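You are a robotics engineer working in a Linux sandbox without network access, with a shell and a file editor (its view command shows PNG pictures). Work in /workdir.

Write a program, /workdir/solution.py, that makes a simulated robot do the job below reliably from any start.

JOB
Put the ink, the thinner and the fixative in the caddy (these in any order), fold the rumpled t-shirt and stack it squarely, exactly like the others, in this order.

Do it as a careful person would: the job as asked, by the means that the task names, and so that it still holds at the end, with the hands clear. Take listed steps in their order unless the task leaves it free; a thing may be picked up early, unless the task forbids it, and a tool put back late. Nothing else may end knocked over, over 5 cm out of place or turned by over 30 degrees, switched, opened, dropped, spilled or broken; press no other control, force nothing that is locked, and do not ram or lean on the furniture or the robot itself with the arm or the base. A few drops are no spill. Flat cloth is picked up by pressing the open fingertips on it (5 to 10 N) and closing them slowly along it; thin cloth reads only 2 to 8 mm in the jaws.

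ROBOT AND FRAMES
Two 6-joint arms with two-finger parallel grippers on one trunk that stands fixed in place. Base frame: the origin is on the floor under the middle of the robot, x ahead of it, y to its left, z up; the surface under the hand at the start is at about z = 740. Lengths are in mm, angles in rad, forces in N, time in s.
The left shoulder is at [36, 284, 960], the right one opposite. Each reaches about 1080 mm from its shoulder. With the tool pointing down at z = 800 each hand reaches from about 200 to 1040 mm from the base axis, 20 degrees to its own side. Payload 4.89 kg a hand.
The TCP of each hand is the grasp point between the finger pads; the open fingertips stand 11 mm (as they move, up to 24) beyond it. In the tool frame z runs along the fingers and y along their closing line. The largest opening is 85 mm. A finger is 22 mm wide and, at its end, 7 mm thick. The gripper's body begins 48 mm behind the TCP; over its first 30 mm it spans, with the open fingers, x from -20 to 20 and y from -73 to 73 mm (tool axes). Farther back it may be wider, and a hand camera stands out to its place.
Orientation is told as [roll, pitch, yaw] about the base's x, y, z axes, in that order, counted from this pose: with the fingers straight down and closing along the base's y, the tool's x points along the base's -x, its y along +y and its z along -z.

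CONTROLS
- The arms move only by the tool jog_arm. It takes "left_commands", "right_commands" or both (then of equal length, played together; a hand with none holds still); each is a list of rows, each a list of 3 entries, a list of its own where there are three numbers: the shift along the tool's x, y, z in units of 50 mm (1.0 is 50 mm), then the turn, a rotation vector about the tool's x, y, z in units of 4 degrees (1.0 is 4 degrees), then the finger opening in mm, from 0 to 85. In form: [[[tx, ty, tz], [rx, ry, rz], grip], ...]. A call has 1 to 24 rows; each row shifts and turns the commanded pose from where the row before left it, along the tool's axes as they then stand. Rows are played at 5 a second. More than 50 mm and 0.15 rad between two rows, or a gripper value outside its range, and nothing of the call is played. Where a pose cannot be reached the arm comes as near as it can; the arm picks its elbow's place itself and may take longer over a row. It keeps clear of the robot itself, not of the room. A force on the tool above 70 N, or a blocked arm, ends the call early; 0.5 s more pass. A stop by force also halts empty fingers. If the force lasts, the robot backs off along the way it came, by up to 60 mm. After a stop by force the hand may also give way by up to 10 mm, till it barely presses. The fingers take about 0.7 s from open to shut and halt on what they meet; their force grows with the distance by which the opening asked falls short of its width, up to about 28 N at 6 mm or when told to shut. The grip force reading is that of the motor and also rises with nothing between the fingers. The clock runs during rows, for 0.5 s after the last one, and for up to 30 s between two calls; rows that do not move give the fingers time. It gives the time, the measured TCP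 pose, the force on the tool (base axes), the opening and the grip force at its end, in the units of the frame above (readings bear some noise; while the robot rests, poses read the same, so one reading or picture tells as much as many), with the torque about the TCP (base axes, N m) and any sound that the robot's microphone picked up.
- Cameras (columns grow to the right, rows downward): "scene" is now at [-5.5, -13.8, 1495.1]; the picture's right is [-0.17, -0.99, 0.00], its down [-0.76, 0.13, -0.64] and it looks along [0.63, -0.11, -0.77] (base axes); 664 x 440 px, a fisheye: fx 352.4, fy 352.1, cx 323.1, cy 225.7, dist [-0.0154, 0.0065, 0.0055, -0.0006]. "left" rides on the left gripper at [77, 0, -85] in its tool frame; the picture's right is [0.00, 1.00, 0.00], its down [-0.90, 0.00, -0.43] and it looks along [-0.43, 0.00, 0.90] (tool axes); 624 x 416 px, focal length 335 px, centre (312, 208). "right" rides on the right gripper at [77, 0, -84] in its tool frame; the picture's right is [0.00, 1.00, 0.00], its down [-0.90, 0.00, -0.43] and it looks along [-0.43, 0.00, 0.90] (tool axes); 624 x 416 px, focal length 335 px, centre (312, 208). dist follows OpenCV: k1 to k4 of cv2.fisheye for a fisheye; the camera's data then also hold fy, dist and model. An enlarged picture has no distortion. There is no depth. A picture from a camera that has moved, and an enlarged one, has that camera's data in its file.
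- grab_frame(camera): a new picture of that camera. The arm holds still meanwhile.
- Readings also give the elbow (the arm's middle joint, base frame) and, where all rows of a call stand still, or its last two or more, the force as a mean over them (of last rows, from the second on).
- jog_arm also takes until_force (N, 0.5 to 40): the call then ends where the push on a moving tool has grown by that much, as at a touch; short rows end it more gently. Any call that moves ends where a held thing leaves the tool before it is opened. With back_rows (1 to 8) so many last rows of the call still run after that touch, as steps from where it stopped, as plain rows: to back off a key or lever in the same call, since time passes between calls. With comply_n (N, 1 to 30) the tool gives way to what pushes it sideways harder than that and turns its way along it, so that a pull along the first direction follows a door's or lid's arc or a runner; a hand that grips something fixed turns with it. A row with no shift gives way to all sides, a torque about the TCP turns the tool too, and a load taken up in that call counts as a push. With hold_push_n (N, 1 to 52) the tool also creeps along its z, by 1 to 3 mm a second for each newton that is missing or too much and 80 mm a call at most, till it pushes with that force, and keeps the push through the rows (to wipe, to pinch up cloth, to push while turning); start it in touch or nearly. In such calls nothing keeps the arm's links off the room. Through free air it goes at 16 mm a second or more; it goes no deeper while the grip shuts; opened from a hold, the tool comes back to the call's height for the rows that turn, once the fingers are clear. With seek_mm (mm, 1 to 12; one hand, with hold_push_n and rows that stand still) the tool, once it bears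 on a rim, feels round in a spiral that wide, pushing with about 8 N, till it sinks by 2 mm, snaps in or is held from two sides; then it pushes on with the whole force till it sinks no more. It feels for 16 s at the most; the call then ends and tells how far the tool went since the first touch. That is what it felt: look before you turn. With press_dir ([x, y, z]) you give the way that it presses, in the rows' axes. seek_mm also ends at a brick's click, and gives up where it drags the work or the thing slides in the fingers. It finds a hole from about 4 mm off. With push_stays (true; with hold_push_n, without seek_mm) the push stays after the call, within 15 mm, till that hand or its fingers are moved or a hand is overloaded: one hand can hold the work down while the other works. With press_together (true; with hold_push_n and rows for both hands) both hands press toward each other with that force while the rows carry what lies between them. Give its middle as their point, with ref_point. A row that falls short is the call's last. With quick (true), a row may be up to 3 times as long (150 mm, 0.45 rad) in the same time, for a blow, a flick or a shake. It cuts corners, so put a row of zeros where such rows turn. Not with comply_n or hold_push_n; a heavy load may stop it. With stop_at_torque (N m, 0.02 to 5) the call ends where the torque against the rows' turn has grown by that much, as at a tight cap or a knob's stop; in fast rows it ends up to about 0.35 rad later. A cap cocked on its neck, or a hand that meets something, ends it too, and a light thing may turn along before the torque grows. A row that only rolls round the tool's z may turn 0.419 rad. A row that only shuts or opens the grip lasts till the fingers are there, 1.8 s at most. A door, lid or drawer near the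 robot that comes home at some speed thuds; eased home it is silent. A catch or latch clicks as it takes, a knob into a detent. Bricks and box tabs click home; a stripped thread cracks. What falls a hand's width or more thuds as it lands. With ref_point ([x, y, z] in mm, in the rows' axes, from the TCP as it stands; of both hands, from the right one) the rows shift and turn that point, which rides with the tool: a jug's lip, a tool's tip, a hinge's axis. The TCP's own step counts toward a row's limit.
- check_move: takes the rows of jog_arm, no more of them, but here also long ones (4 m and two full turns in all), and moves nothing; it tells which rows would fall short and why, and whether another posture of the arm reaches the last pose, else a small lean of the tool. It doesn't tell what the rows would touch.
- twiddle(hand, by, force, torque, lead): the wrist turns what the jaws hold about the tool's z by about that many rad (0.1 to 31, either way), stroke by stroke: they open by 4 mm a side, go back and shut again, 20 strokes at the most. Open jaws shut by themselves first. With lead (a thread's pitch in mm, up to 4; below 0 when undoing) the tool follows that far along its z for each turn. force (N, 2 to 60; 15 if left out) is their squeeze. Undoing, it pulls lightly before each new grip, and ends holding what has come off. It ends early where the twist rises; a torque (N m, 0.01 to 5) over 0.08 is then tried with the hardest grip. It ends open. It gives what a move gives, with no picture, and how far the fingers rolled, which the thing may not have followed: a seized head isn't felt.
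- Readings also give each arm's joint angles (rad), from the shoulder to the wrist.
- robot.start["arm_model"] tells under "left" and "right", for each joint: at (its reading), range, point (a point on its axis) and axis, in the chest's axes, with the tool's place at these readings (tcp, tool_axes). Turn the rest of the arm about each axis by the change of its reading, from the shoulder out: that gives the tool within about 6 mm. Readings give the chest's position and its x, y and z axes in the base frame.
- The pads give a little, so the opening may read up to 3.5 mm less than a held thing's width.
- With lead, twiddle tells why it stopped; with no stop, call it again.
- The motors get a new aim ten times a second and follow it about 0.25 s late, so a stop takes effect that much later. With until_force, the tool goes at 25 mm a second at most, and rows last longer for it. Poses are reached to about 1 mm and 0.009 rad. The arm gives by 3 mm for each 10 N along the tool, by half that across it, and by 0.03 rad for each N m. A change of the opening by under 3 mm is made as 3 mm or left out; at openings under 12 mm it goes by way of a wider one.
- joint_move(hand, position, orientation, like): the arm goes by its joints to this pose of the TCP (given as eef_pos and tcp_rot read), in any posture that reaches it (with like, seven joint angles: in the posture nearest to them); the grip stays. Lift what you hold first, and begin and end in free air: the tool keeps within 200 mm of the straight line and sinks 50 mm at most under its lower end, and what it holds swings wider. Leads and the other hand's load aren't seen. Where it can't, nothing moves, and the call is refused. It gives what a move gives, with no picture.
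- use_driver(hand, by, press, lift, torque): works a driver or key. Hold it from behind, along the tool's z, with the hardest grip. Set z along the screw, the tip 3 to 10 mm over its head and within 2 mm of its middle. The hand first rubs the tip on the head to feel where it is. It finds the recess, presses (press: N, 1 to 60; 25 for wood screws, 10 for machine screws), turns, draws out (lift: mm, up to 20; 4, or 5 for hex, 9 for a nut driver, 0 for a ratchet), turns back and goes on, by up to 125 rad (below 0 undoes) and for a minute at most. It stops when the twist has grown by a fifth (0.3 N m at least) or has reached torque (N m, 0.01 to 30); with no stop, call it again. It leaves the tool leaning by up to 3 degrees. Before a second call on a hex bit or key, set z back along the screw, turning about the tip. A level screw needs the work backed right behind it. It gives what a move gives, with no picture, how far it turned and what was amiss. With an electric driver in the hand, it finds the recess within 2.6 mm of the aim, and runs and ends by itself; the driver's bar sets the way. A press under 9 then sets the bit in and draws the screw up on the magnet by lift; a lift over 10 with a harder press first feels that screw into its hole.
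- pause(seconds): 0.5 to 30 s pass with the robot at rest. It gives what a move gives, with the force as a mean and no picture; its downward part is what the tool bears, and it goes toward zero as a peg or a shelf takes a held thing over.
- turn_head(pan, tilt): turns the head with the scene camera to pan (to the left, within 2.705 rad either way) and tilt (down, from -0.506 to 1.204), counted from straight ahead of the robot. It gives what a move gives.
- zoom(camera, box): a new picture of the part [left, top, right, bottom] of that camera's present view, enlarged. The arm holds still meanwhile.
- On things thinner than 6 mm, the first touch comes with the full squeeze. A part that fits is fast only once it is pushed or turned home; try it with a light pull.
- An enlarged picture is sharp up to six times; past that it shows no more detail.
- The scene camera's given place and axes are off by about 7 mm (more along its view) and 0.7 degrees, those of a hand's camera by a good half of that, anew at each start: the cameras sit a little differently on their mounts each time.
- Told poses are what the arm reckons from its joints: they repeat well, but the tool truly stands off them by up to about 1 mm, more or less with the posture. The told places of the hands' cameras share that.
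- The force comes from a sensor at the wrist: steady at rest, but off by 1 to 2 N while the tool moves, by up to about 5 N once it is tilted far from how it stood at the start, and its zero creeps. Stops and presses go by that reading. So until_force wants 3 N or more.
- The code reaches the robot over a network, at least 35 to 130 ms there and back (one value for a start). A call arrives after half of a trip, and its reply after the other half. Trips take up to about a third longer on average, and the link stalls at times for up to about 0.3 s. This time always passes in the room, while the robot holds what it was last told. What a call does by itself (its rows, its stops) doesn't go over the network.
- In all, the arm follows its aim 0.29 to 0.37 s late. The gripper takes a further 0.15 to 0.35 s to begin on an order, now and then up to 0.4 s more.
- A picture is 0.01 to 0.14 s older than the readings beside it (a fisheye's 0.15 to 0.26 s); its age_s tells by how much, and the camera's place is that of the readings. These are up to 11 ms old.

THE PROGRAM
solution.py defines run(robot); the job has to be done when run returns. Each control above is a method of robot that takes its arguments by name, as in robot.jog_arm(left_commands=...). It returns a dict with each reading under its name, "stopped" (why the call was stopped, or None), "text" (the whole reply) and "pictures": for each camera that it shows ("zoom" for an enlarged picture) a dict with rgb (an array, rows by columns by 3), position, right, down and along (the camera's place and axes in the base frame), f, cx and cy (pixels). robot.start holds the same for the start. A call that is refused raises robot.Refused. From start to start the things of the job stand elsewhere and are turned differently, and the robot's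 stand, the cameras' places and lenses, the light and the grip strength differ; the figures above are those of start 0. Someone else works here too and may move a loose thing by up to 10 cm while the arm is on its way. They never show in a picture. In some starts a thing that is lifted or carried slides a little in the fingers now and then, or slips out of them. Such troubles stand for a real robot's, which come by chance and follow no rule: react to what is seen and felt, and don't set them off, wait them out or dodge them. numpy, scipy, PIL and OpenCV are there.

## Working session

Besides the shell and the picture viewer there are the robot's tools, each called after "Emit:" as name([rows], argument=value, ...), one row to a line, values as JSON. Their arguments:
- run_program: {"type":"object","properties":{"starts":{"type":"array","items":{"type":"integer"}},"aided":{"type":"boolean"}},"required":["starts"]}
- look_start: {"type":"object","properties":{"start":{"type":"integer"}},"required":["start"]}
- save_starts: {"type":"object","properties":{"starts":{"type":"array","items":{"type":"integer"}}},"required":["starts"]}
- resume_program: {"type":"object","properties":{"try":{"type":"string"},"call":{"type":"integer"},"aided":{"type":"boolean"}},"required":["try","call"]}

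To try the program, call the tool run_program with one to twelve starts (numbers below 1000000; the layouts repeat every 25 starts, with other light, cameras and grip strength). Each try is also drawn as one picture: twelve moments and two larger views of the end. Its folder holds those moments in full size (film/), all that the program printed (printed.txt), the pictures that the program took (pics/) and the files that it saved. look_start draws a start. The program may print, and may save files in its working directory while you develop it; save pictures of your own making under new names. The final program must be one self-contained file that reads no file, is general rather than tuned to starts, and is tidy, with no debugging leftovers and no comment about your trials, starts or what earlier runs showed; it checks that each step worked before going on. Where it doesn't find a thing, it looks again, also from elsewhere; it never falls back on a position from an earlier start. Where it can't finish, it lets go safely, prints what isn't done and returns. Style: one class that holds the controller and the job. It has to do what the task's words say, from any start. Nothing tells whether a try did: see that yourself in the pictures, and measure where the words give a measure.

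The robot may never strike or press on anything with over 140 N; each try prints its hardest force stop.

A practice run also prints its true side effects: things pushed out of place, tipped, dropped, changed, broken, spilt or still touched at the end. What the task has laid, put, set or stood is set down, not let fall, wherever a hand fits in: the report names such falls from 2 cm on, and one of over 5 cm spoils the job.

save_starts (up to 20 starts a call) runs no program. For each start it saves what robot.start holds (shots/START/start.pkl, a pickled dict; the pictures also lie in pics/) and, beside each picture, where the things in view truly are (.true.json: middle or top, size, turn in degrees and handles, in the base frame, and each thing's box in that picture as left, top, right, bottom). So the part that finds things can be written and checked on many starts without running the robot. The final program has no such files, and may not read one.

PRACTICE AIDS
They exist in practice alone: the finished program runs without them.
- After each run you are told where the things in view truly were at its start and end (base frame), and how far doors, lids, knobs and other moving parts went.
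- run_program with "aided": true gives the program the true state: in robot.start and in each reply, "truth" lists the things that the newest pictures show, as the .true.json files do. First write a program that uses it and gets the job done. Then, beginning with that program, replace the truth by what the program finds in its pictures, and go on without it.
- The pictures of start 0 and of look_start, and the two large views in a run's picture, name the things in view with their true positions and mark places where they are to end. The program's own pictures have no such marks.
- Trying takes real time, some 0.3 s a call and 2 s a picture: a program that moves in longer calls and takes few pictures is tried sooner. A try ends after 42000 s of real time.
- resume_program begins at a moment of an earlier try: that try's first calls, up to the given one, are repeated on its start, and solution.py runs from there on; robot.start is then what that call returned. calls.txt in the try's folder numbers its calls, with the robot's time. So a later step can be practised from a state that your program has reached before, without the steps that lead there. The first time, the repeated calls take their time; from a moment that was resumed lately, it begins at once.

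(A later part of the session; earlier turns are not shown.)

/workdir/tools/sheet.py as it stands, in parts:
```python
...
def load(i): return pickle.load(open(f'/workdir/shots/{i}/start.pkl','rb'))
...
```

View /workdir/view/sheet_a.png

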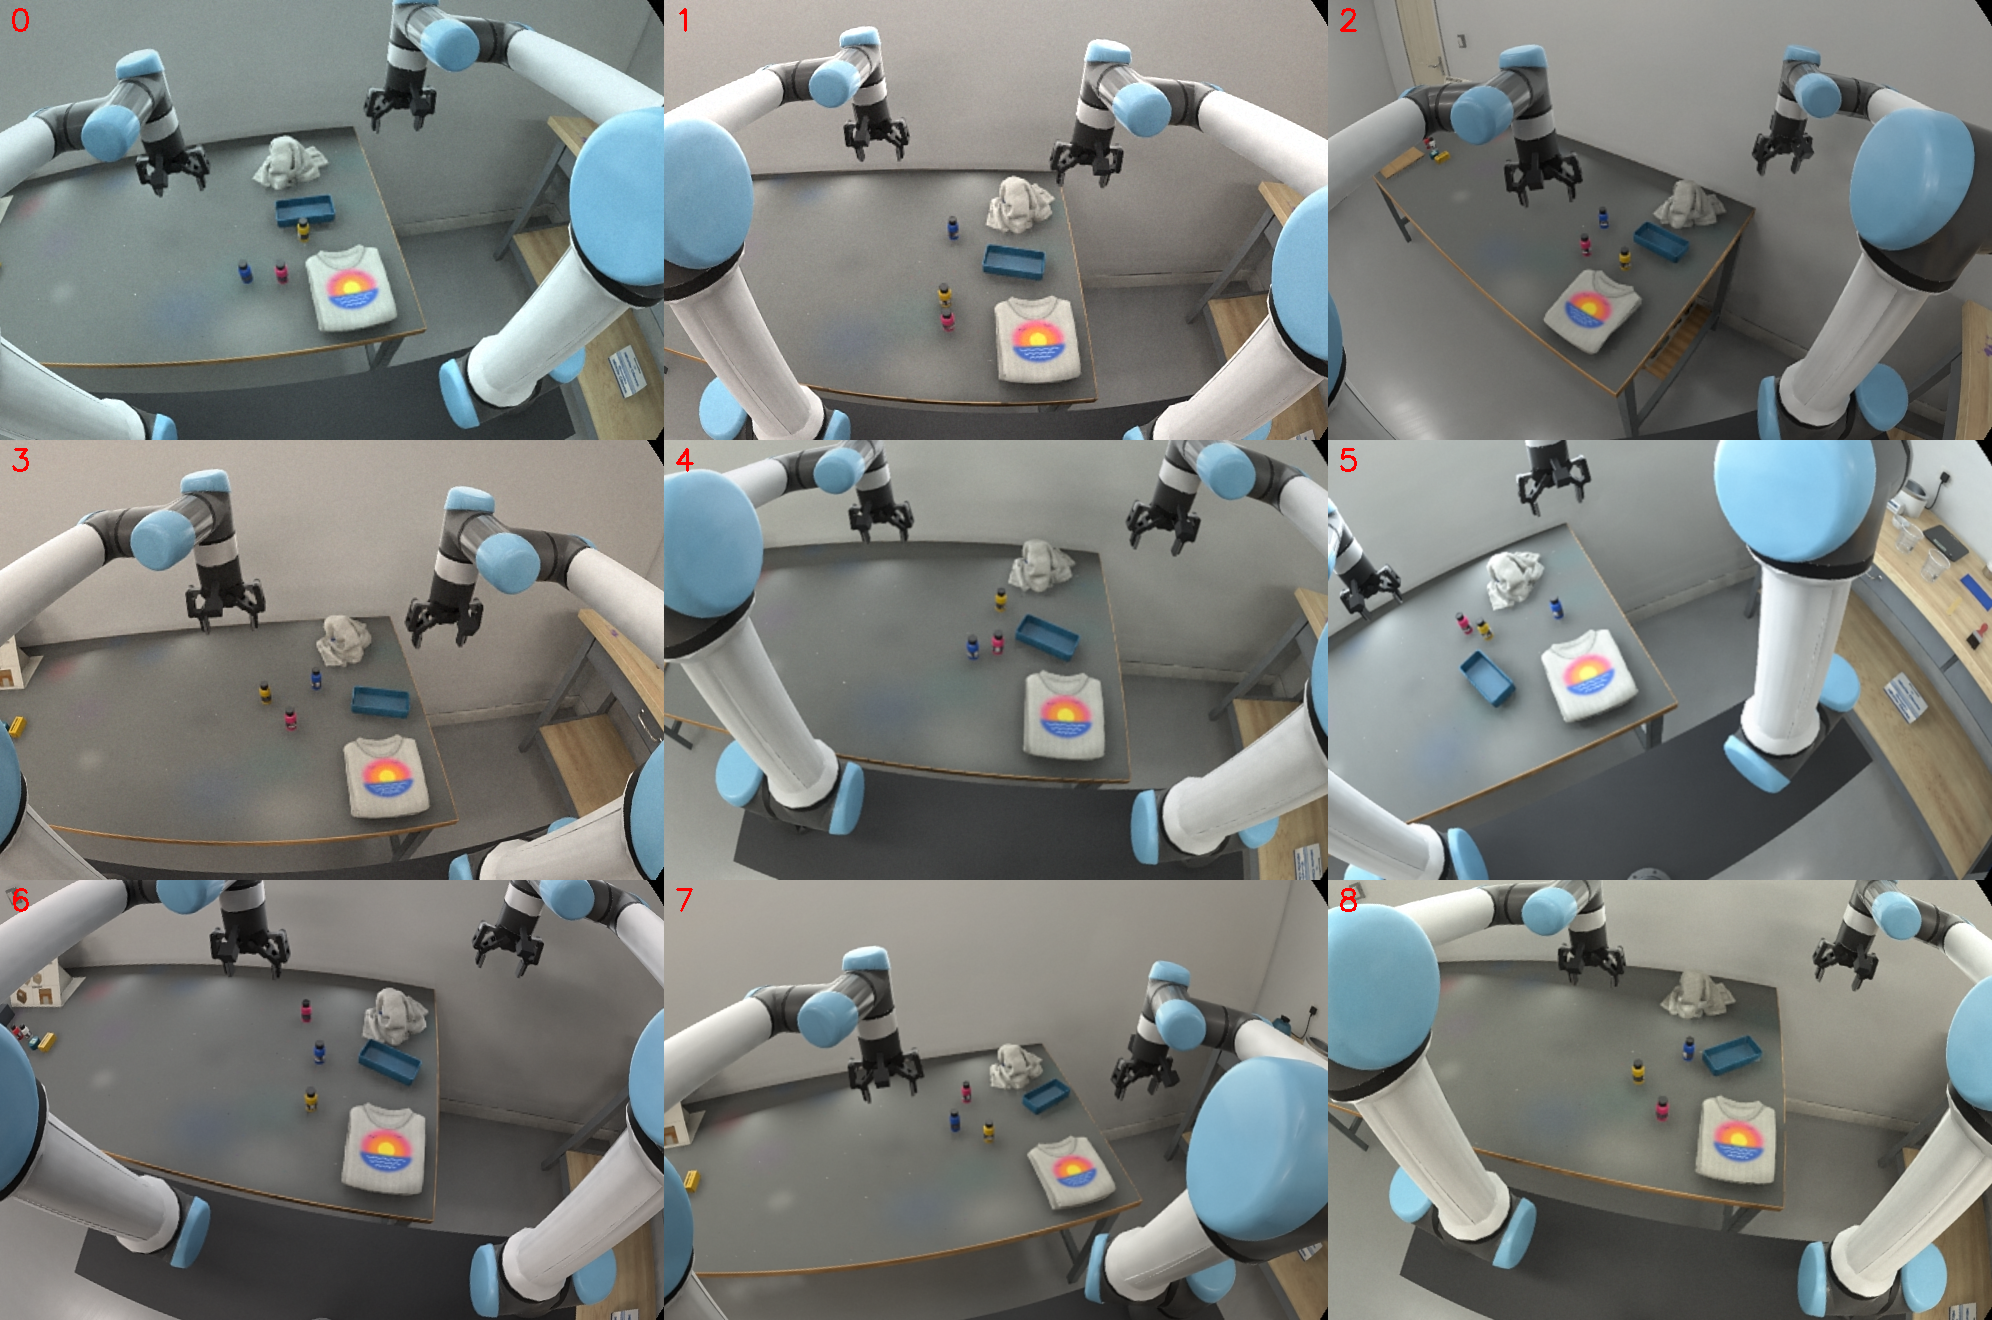

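View /workdir/view/sheet_b.png

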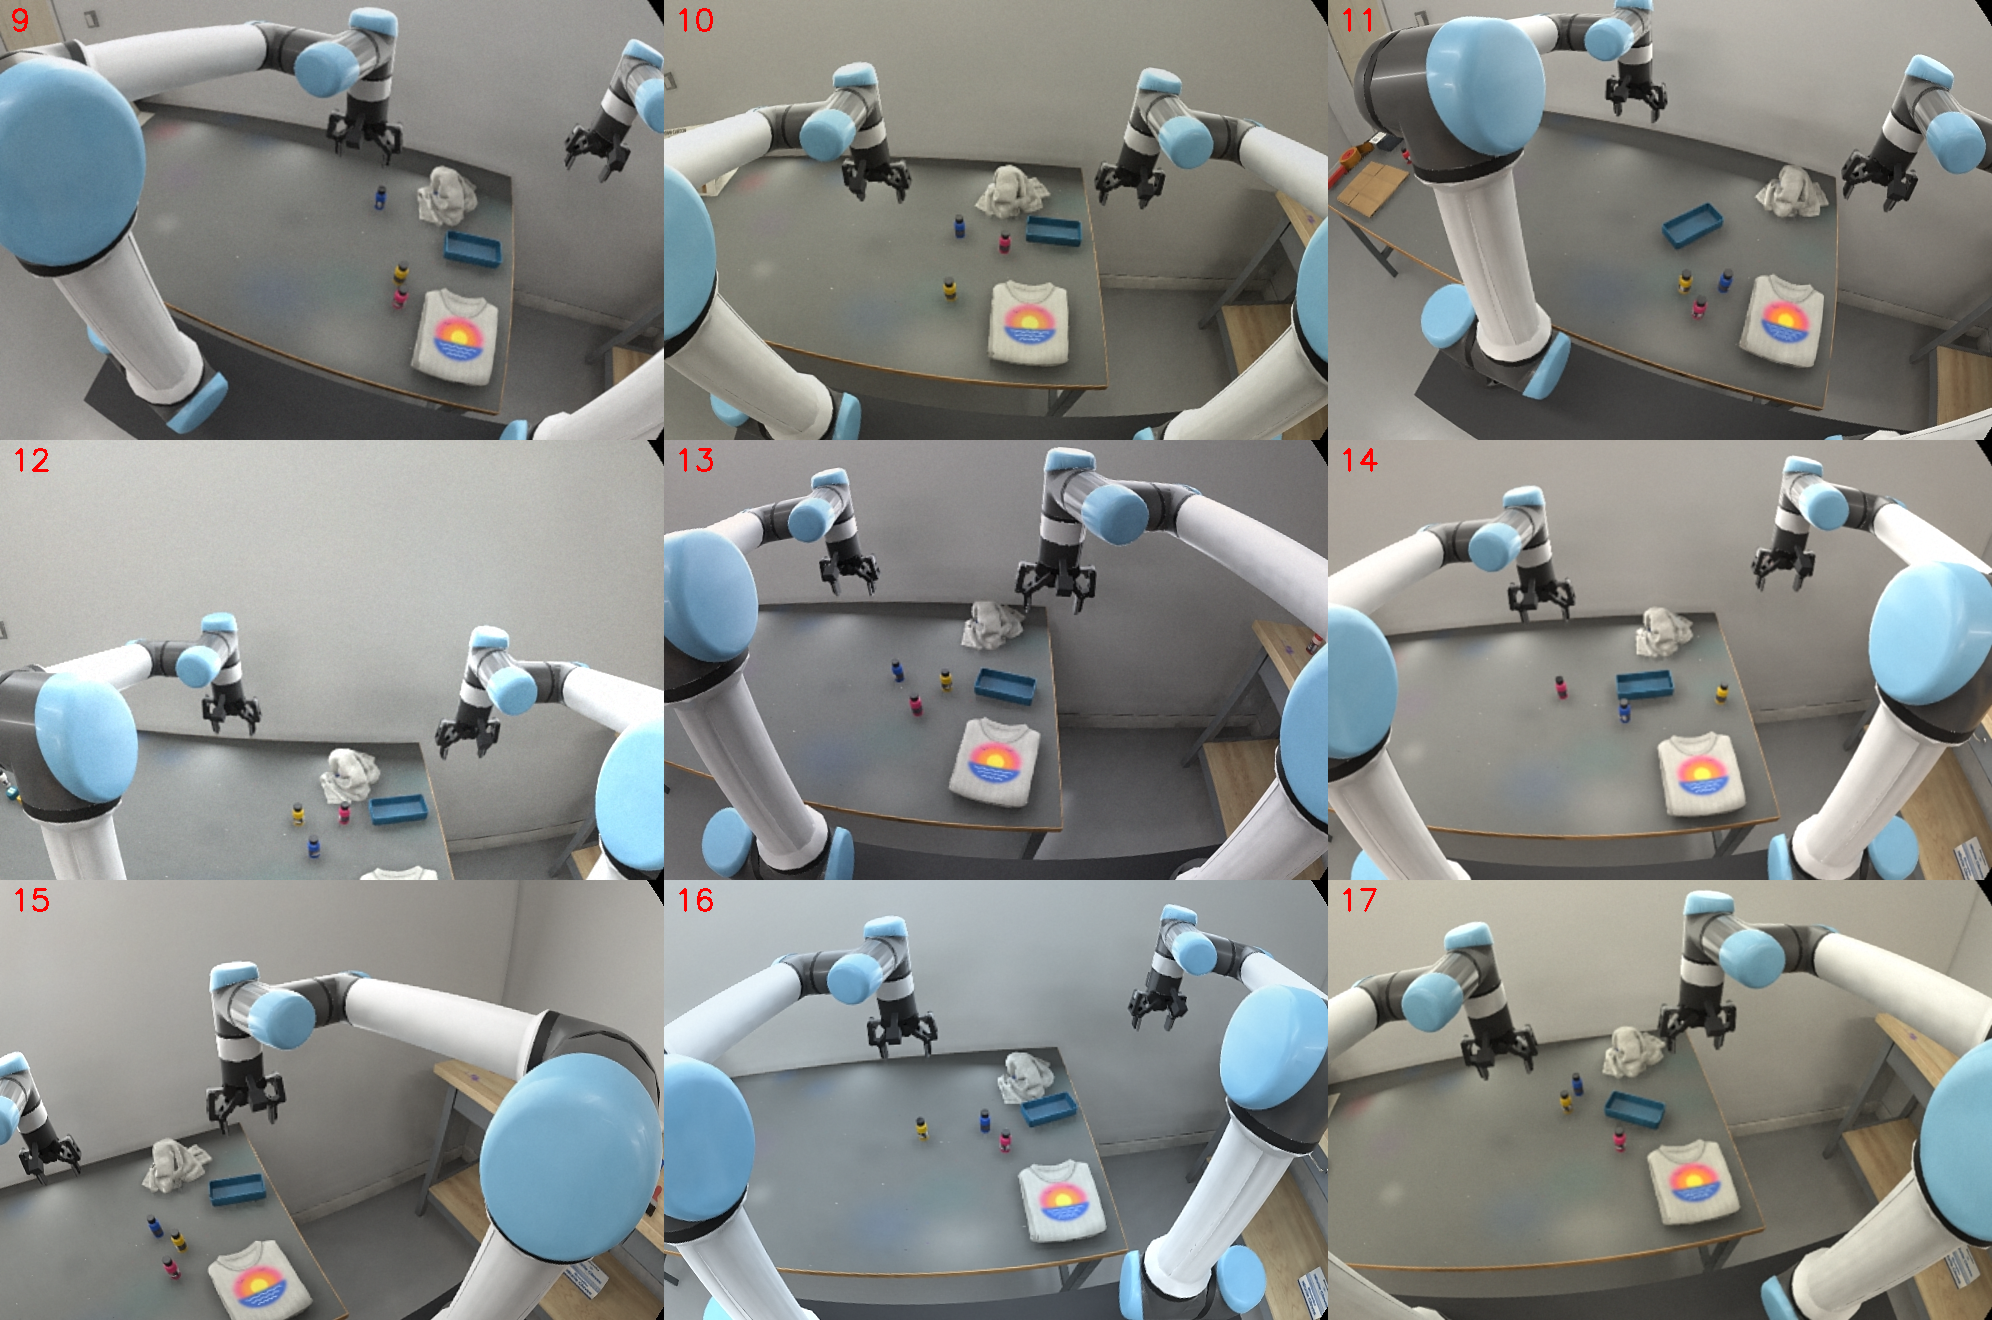

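View /workdir/view/sheet_c.png

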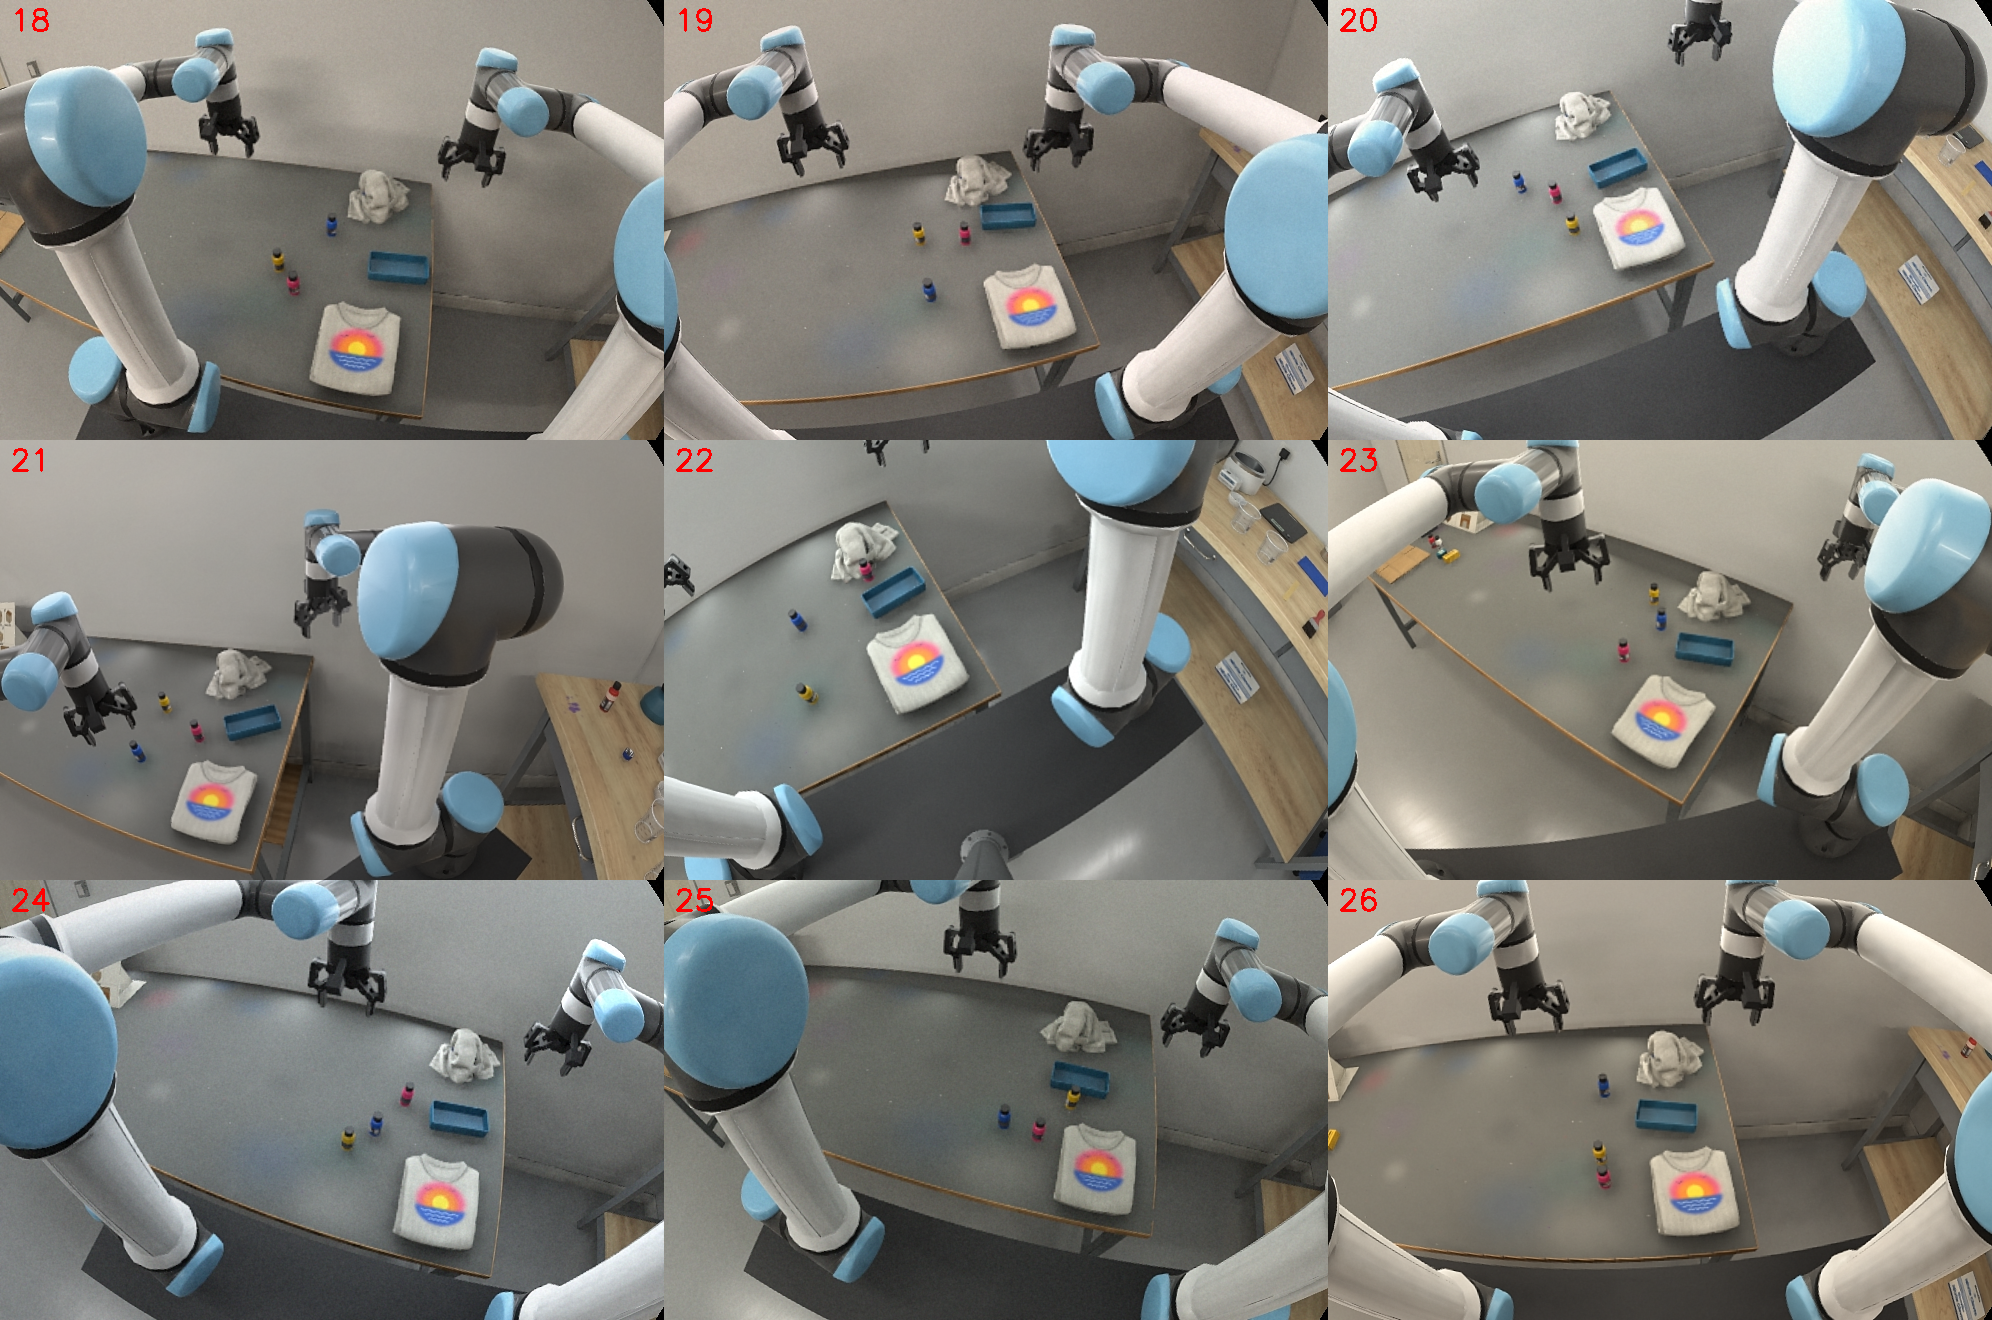

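```bash
cd /workdir; python3 - <<'E'
import json,pickle,numpy as np
np.set_printoptions(suppress=True,linewidth=200,precision=0)
for i in range(26):
    T={}
    for c in ('scene','left','right'):
        for o in json.load(open(f'/workdir/shots/{i}/pics/000_{c}.true.json'))['things']:
            T.setdefault(o['name'],o)
    o=T['painted t-shirt']; c=np.array(o['centre'])
    n=np.array(o['neck'])-c; a=np.arctan2(n[1],n[0])
    R=np.array([[np.cos(a),np.sin(a),0],[-np.sin(a),np.cos(a),0],[0,0,1]])
    py=T.get('folded white t-shirt',{}).get('yaw')
    print(i,round(np.degrees(a)),py,R@n,((np.array(o['own_corners'])-c)@R.T)[:,:2].ravel(), [k for k in T if k not in ('ink','thinner','fixative','caddy','paint caddy','painted t-shirt','folded white t-shirt')])
E
```

```text
0 -38 -88.0 [ 87.  -0. -27.] [-75. -24.  -7.   3.  73. -82. -73.  61.] []
1 -16 -88.0 [ 86.  -0. -27.] [-75. -25.  -7.   2.  74. -82. -73.  60.] []
2 -54 -132.0 [ 86.  -0. -27.] [-76. -25.  -8.   2.  73. -83. -74.  60.] []
3 6 -91.0 [ 87.   0. -27.] [-75. -25.  -7.   2.  74. -83. -72.  60.] []
4 -15 -90.0 [ 87.  -0. -27.] [-75. -25.  -8.   2.  73. -83. -73.  61.] []
5 -6 -92.0 [ 87.  -0. -27.] [-75. -25.  -7.   1.  74. -83. -73.  60.] []
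6 -7 None [ 87.  -0. -27.] [-75. -26.  -8.   1.  74. -82. -74.  59.] []
7 -20 -87.0 [ 86.  -0. -27.] [-75. -24.  -7.   3.  73. -82. -73.  61.] []
8 -28 -89.0 [ 86.   0. -27.] [-75. -26.  -8.   2.  74. -83. -73.  59.] []
9 7 -89.0 [ 87.  -0. -27.] [-75. -24.  -7.   2.  74. -83. -73.  60.] []
10 -27 -90.0 [ 87.  -0. -27.] [-75. -24.  -8.   3.  72. -83. -73.  61.] []
11 -31 -91.0 [ 87.   0. -27.] [-75. -24.  -7.   3.  73. -82. -72.  60.] []
12 9 -89.0 [ 86.  -0. -27.] [-75. -26.  -8.   1.  73. -82. -73.  60.] []
13 -8 -99.0 [ 87.   0. -27.] [-75. -25.  -7.   2.  73. -83. -73.  60.] []
14 -9 None [ 87.   0. -27.] [-75. -24.  -7.   2.  73. -83. -73.  60.] []
15 -40 -85.0 [ 86.  -0. -27.] [-75. -25.  -8.   1.  73. -83. -73.  60.] []
16 0 None [ 87.   0. -27.] [-75. -25.  -7.   2.  74. -83. -72.  60.] []
17 -19 -89.0 [ 87.  -0. -27.] [-76. -25.  -8.   2.  73. -83. -73.  60.] []
18 -2 -89.0 [ 86.   0. -27.] [-75. -26.  -8.   2.  73. -83. -73.  59.] []
19 -28 -90.0 [ 86.   0. -27.] [-75. -25.  -8.   2.  73. -82. -73.  60.] []
20 -18 -92.0 [ 86.  -0. -27.] [-76. -25.  -8.   2.  72. -82. -73.  60.] []
21 -50 -133.0 [ 87.   0. -27.] [-75. -25.  -7.   2.  73. -83. -72.  60.] []
22 -31 None [ 86.   0. -27.] [-76. -25.  -8.   2.  73. -82. -74.  60.] []
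23 -51 -134.0 [ 87.  -0. -27.] [-76. -26.  -8.   1.  73. -82. -73.  59.] []
24 -23 -86.0 [ 87.  -0. -27.] [-75. -25.  -7.   1.  74. -83. -73.  60.] []
25 -38 -88.0 [ 87.  -0. -27.] [-75. -24.  -7.   3.  73. -82. -73.  61.] []
```

Emit:
look_start(start=2)

```text
clock: 0.0
left_eef_pos: [554.4, 78.3, 1093.6]
left_tcp_rot: [0.0, 0.002, -0.002]
left_contact_force: [0.0, 0.0, 0.0]
left_ft_torque: [0.0, 0.0, 0.0]
left_gripper_width: 85.1
left_grasp_force: 0.1
left_joint angles: [0.38, 0.229, 0.0, 1.44, 1.669, 1.571, 0.379]
left_elbow: [147.0, 378.0, 1374.0]
right_eef_pos: [601.8, -444.6, 1074.6]
right_tcp_rot: [0.0, 0.0, 0.0]
right_contact_force: [0.0, 0.0, 0.0]
right_ft_torque: [0.0, 0.0, 0.0]
right_gripper_width: 85.1
right_grasp_force: 0.1
right_joint angles: [-0.295, 0.093, 0.0, 1.649, 1.742, 1.571, -0.295]
right_elbow: [99.0, -425.1, 1383.1]
chest position: [0.2, -0.0, 960.0]
chest axes: [[1.0, -0.0002, 0.0], [0.0002, 1.0, 0.0], [0.0, 0.0, 1.0]]
head pan, tilt: [-0.185, 0.742]
pictures: runs/003_start2/pics/000_scene.png, runs/003_start2/pics/000_right.png, runs/003_start2/pics/000_left.png
```

View /workdir/runs/003_start2/pics/000_scene.png

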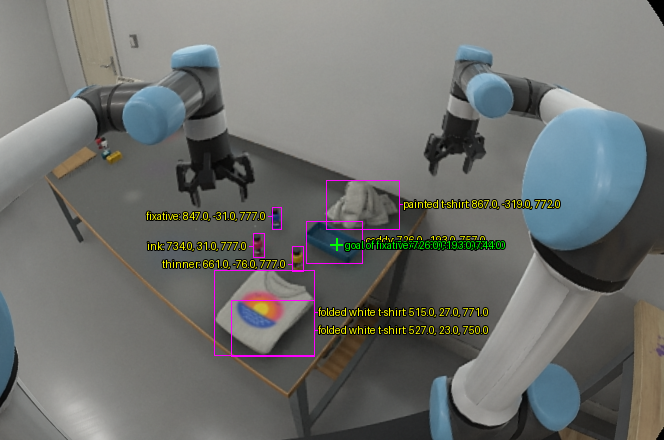

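```bash
cd /workdir; ls -R runs | head -30
```

```text
runs:
003_start2

runs/003_start2:
pics

runs/003_start2/pics:
000_left.json
000_left.png
000_right.json
000_right.png
000_scene.json
000_scene.png
```

```bash
cd /workdir; cat > tools/cam.py <<'E'
import pickle, numpy as np, cv2, json
def load(i): return pickle.load(open(f'/workdir/shots/{i}/start.pkl','rb'))
def loadpic(path):
    p=json.load(open(path[:-4]+'.json')); p['rgb']=cv2.imread(path)[:,:,::-1].copy()
    for k in ('position','right','down','along'): p[k]=np.array(p[k],float)
    return p
def project(p,P):
    P=np.asarray(P,float); d=P-np.asarray(p['position'])
    x=d@np.asarray(p['right']); y=d@np.asarray(p['down']); z=d@np.asarray(p['along'])
    if p.get('model')=='fisheye':
        r=np.hypot(x,y); th=np.arctan2(r,z); k=p['dist']
        td=th*(1+k[0]*th**2+k[1]*th**4+k[2]*th**6+k[3]*th**8); s=td/np.maximum(r,1e-9)
        return np.stack([p['cx']+p['f']*x*s,p['cy']+p.get('fy',p['f'])*y*s],-1)
    z=np.maximum(z,1e-3)
    return np.stack([p['cx']+p['f']*x/z,p['cy']+p.get('fy',p['f'])*y/z],-1)
def top(p,z=740,x0=0,x1=1500,y0=-700,y1=1200,res=3):
    xs=np.arange(x1,x0,-res); ys=np.arange(y1,y0,-res)
    X,Y=np.meshgrid(xs,ys,indexing='ij')
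    uv=project(p,np.stack([X,Y,np.full_like(X,z)],-1)).astype(np.float32)
    return cv2.remap(p['rgb'],uv[...,0],uv[...,1],cv2.INTER_LINEAR)
E
python3 - <<'E'
import sys; sys.path.insert(0,'/workdir/tools')
from cam import *
ims=[]
for i in (0,2,7,13,18,21,23,20,11):
    im=top(load(i)['pictures']['scene'],res=3)
    f=lambda x,y:(int((1200-y)/3),int((1500-x)/3))
    for g in range(0,1500,200): cv2.line(im,f(g,-700),f(g,1200),(0,255,0),1); cv2.putText(im,str(g),f(g,1200),0,.4,(255,0,0))
    for g in range(-600,1200,200): cv2.line(im,f(0,g),f(1500,g),(0,255,0),1); cv2.putText(im,str(g),f(10,g),0,.4,(255,0,0))
    cv2.circle(im,f(60,-420),1000//3,(255,255,0),1); cv2.circle(im,f(60,420),1000//3,(255,0,255),1)
    cv2.putText(im,str(i),(10,30),0,1,(255,0,0),2); ims.append(im)
g=np.vstack([np.hstack(ims[r*3:r*3+3]) for r in range(3)])
cv2.imwrite('/workdir/view/tops.png',g[:,:,::-1])
E
```

```text
(no output)
```

View /workdir/view/tops.png

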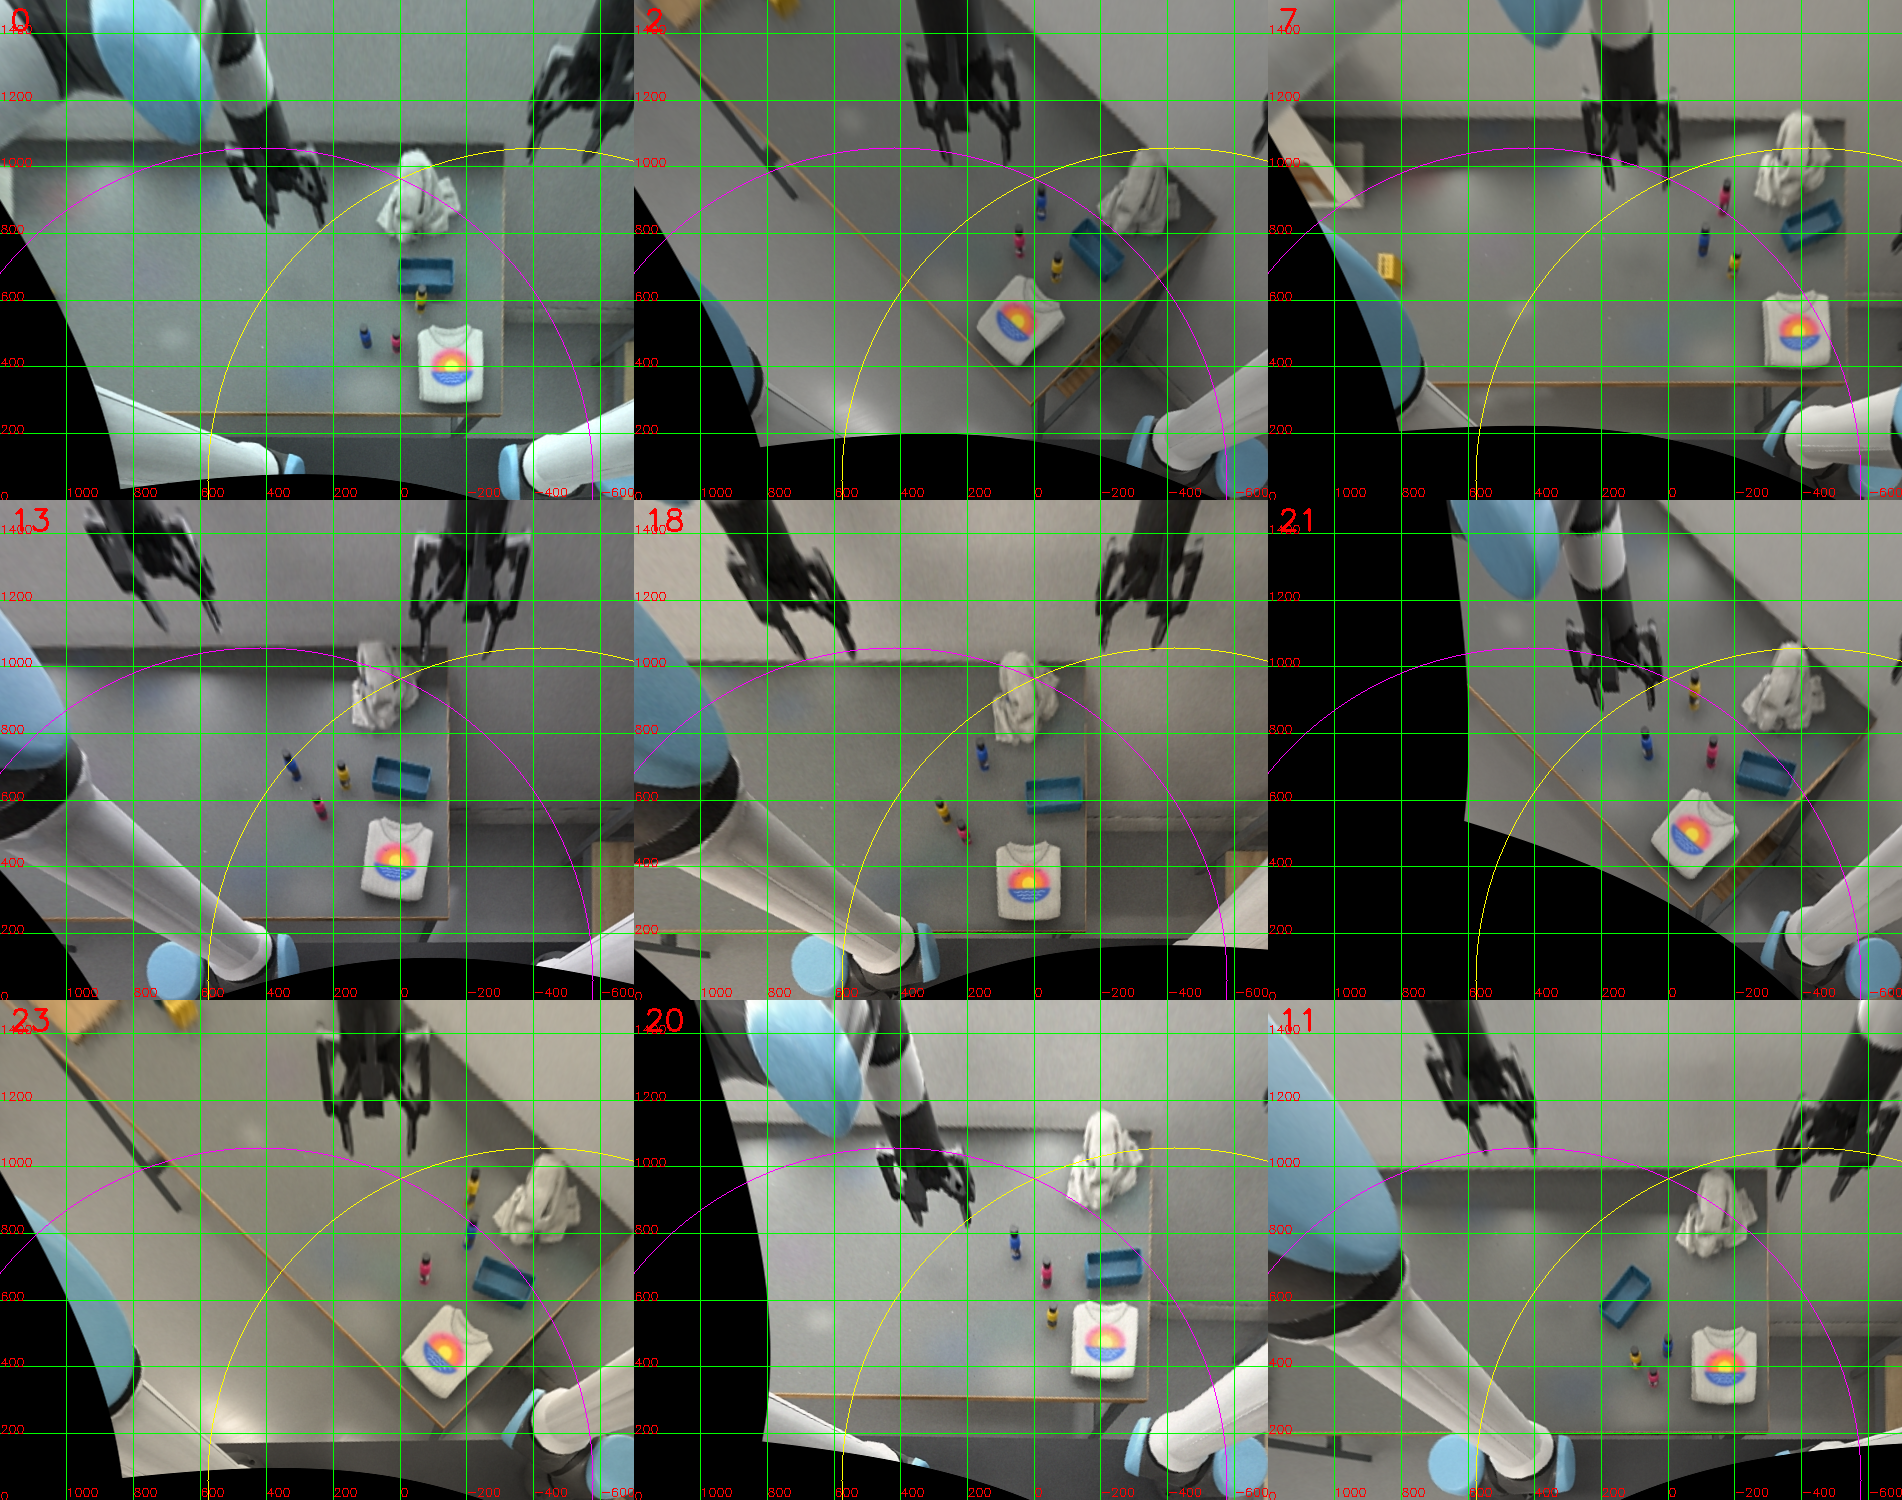

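```bash
cd /workdir; mkdir -p exp; cat > exp/base.py <<'E'
import time, json, pickle
import numpy as np, cv2
from scipy.spatial.transform import Rotation as Rot
np.set_printoptions(suppress=True, precision=1, linewidth=200)
R0=np.diag([-1.,1.,-1.])
def rpy(r): return Rot.from_euler('xyz',r).as_matrix()@R0
def down(yaw=0.,tilt=0.,toward=0.):
    """fingers down with this yaw, then leaned by tilt so that the tips point toward that azimuth (deg)"""
    a=np.radians(toward); ax=np.array([np.sin(a),-np.cos(a),0])
    return Rot.from_rotvec(ax*np.radians(tilt)).as_matrix()@rpy([0,0,np.radians(yaw)])
class B:
    def __init__(s,robot):
        s.robot=robot; s.r=robot.start; s.t0=time.time()
        s.grip={h:(85. if s.r[h+'_gripper_width']>80 else 0. if s.r[h+'_gripper_width']<12 else s.r[h+'_gripper_width']) for h in('left','right')}
    def pos(s,h): return np.array(s.r[h+'_eef_pos'],float)
    def rot(s,h): return rpy(s.r[h+'_tcp_rot'])
    def log(s,tag=''):
        r=s.r
        print(f"[{tag}] t={r['clock']} real={time.time()-s.t0:.0f} stop={r['stopped']}",*[f"| {h[0]} {r[h+'_eef_pos']} F{r[h+'_contact_force']} w{r[h+'_gripper_width']} g{r[h+'_grasp_force']}" for h in('left','right')],flush=True)
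    def shirt(s):
        t=s.r.get('truth') or []
        if isinstance(t,dict): t=t.get('things',[])
        for o in t:
            if o['name']=='painted t-shirt': return o
    def rows(s,h,poses):
        p,R=s.pos(h),s.rot(h); out=[]
        for q,Q,g in poses:
            out.append([(R.T@(q-p)/50).tolist(),(Rot.from_matrix(R.T@Q).as_rotvec()/np.radians(4)).tolist(),float(g)])
            p,R=q,Q
        return out
    def play(s,paths,tag='',**kw):
        n=max(len(v) for v in paths.values())
        rows={h:s.rows(h,list(v)+[v[-1]]*(n-len(v))) for h,v in paths.items()}
        for h,v in paths.items(): s.grip[h]=v[-1][2]
        for i in range(0,n,24):
            s.r=s.robot.jog_arm(**{h+'_commands':v[i:i+24] for h,v in rows.items()},**kw)
            if s.r['stopped']: break
        s.log(tag); return s.r
    def go(s,tag='',step=45.,turn=.13,left=None,right=None,**kw):
        """left/right: list of waypoints (pos,R|None,grip|None)"""
        W={h:(v if isinstance(v,list) else [v]) for h,v in(('left',left),('right',right)) if v is not None}
        cur={h:(s.pos(h),s.rot(h),s.grip[h]) for h in W}; paths={h:[] for h in W}
        for k in range(max(len(v) for v in W.values())):
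            tg={}
            for h,v in W.items():
                w=tuple(v[min(k,len(v)-1)])+(None,None); c=cur[h]
                tg[h]=(c[0] if w[0] is None else np.array(w[0],float),c[1] if w[1] is None else w[1],c[2] if w[2] is None else w[2])
            n=1
            for h in W:
                n=max(n,np.linalg.norm(tg[h][0]-cur[h][0])/step,Rot.from_matrix(cur[h][1].T@tg[h][1]).magnitude()/turn)
            n=int(np.ceil(n))
            for h in W:
                rv=Rot.from_matrix(cur[h][1].T@tg[h][1]).as_rotvec()
                for i in range(1,n+1):
                    paths[h].append((cur[h][0]+(tg[h][0]-cur[h][0])*i/n,cur[h][1]@Rot.from_rotvec(rv*i/n).as_matrix(),tg[h][2]))
            cur=tg
        return s.play(paths,tag,**kw)
    def still(s,hands,grips,tag='',**kw):
        if isinstance(hands,str): hands=[hands]
        for h in hands: s.grip[h]=grips[-1]
        s.r=s.robot.jog_arm(**{h+'_commands':[[[0,0,0],[0,0,0],float(g)] for g in grips] for h in hands},**kw); s.log(tag); return s.r
    def pic(s,cam,box=None):
        r=s.robot.grab_frame(camera=cam) if box is None else s.robot.zoom(camera=cam,box=box)
        s.last=r
        t=r.get('truth') or []
        if isinstance(t,dict): t=t.get('things',[])
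        for o in t:
            if o['name']=='painted t-shirt': print('   truth',o)
        return list(r['pictures'].values())[0]
E
cat > exp/e1.py <<'E'
def run(robot):
    b=B(robot)
    print(robot.start.keys()); print(type(robot.start.get('truth')))
    r=robot.turn_head(pan=0.1,tilt=0.9); print(r['text']); print(r.keys(), r['pictures'].keys())
    b.r=r; b.log('head')
    b.go('over',right=([790,-41,1000],down(0,20,0)))
    print(b.r['text']); print(b.r['pictures'].keys())
    b.pic('right'); b.log('pic')
    b.go('over',right=([800,-41,900],down(0,0,0)))
    b.pic('right')
    p=b.pic('scene',[300,100,480,220]); print({k:(v if k!='rgb' else v.shape) for k,v in p.items()})
    b.go('away',right=([600,-300,1000],down(0,0,0)))
    p=b.pic('scene',[360,110,500,220]); b.log('x')
    b.go('pile',right=([400,-141,950],down(0,0,0)))
    b.pic('right')
    b.go('pile',right=([340,-141,1000],down(0,0,0)))
    b.pic('right')
    b.go('over',right=[([600,-141,1000],down(0,0,0)),([839,-41,900],down(0))])
    b.go('down',right=([839,-41,800],None),step=20)
    b.still('right',[60,40,20,0,0,0,0],'close')
    b.go('up',right=([780,-41,1300],None),step=30)
    b.pic('scene'); b.log('end')
E
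cat exp/base.py exp/e1.py > solution.py
```

```text
(no output)
```

Emit:
run_program(starts=[0], aided=true)

```text
start 0: the program ran to its end; ended at 24 s after 17 calls; force stops 0; side effects: shirt is still touched; picture: runs/004_start0/film.png
truly, at the start (base frame, mm): ink middle [442.0, 17.0, 777.0], turned -4.0 degrees; paint caddy top [640.0, -65.0, 744.0], turned -90.0 degrees; thinner middle [560.0, -52.0, 777.0], turned 120.0 degrees; fixative middle [455.0, 106.0, 777.0], turned 37.0 degrees; painted t-shirt middle [839.0, -41.0, 772.0], its own corners (two of the hem, then the upper outer ends) [[765.0, -13.0, 741.0], [835.0, -34.0, 741.0], [845.0, -151.0, 741.0], [820.0, 52.0, 741.0]], the middle of its top edge [907.0, -95.0, 745.0], 21% lying open; folded white t-shirt middle [384.0, -141.0, 771.0], turned -88.0 degrees; caddy middle [640.0, -65.0, 757.0], turned -90.0 degrees; folded white t-shirt middle [394.0, -137.0, 750.0], turned -91.0 degrees
truly, at the end (base frame, mm): ink middle [442.0, 17.0, 777.0], turned -4.0 degrees; paint caddy top [640.0, -65.0, 744.0], turned -90.0 degrees; thinner middle [560.0, -52.0, 777.0], turned 120.0 degrees; fixative middle [455.0, 106.0, 777.0], turned 37.0 degrees; painted t-shirt middle [803.0, -38.0, 1023.0], its own corners (two of the hem, then the upper outer ends) [[736.0, -48.0, 956.0], [788.0, -39.0, 1007.0], [836.0, -100.0, 937.0], [776.0, 2.0, 867.0]], the middle of its top edge [886.0, -41.0, 974.0], 13% lying open; caddy middle [640.0, -65.0, 757.0], turned -90.0 degrees; folded white t-shirt middle [384.0, -141.0, 771.0], turned -88.0 degrees; folded white t-shirt middle [394.0, -137.0, 750.0], turned -91.0 degrees
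re': [839.0, -41.0, 772.0], 'corners': [[768.0, 46.0, 743.0], [836.0, -168.0, 748.0], [913.0, -120.0, 742.0], [814.0, 79.0, 744.0]], 'top_z': 851.0, 'own_corners': [[765.0, -13.0, 741.0], [835.0, -34.0, 741.0], [845.0, -151.0, 741.0], [820.0, 52.0, 741.0]], 'lies_open': 0.21, 'neck': [907.0, -95.0, 745.0]}
[x] t=8.6 real=25 stop=None | l [522.3, 202.5, 1014.4] F[0.5, -0.3, 0.6] w85.2 g0.0 | r [599.8, -299.3, 998.8] F[0.3, 0.5, 0.2] w85.2 g0.0
[pile] t=10.6 real=30 stop=None | l [522.2, 202.7, 1014.4] F[-0.2, 0.0, 0.4] w85.2 g0.0 | r [400.5, -140.9, 950.0] F[0.2, 0.4, -0.2] w85.2 g0.0
   truth {'name': 'painted t-shirt', 'centre': [839.0, -41.0, 772.0], 'corners': [[768.0, 46.0, 743.0], [836.0, -168.0, 748.0], [913.0, -120.0, 742.0], [814.0, 79.0, 744.0]], 'top_z': 851.0, 'own_corners': [[765.0, -13.0, 741.0], [835.0, -34.0, 741.0], [845.0, -151.0, 741.0], [820.0, 52.0, 741.0]], 'lies_open': 0.21, 'neck': [907.0, -95.0, 745.0]}
[pile] t=11.8 real=34 stop=None | l [522.3, 202.6, 1014.3] F[0.3, 0.3, 0.7] w85.2 g0.1 | r [339.3, -141.7, 1000.2] F[0.0, 0.2, -0.3] w85.2 g0.2
   truth {'name': 'painted t-shirt', 'centre': [839.0, -41.0, 772.0], 'corners': [[768.0, 46.0, 743.0], [836.0, -168.0, 748.0], [913.0, -120.0, 742.0], [814.0, 79.0, 744.0]], 'top_z': 851.0, 'own_corners': [[765.0, -13.0, 741.0], [835.0, -34.0, 741.0], [845.0, -151.0, 741.0], [820.0, 52.0, 741.0]], 'lies_open': 0.21, 'neck': [907.0, -95.0, 745.0]}
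[over] t=15.2 real=44 stop=None | l [522.2, 202.7, 1014.4] F[0.0, 0.4, 0.0] w85.2 g0.2 | r [839.1, -41.4, 897.5] F[-0.2, 0.0, -0.1] w85.2 g0.0
[down] t=16.9 real=63 stop=None | l [522.3, 202.7, 1014.4] F[0.1, 0.5, 0.4] w85.2 g0.0 | r [839.2, -41.1, 800.0] F[-0.2, 0.1, 0.8] w85.2 g0.2
[close] t=21.2 real=192 stop=None | l [522.3, 202.7, 1014.4] F[0.1, 0.2, 0.1] w85.2 g0.1 | r [839.2, -41.1, 800.3] F[0.0, 0.0, 0.8] w9.3 g27.4
[up] t=24.2 real=296 stop=None | l [522.3, 202.7, 1014.4] F[0.4, 0.0, 0.5] w85.2 g0.0 | r [804.7, -41.8, 1096.0] F[0.2, 0.2, -0.4] w9.3 g26.7
   truth {'name': 'painted t-shirt', 'centre': [803.0, -38.0, 1023.0], 'corners': [[714.0, -68.0, 987.0], [871.0, -98.0, 1003.0], [902.0, -36.0, 982.0], [708.0, -4.0, 935.0]], 'top_z': 1124.0, 'own_corners': [[735.0, -48.0, 956.0], [788.0, -39.0, 1007.0], [836.0, -101.0, 937.0], [775.0, 1.0, 867.0]], 'lies_open': 0.13, 'neck': [886.0, -41.0, 974.0]}
[end] t=24.2 real=301 stop=None | l [522.3, 202.7, 1014.4] F[0.4, 0.0, 0.5] w85.2 g0.0 | r [804.7, -41.8, 1096.0] F[0.2, 0.2, -0.4] w9.3 g26.7
```

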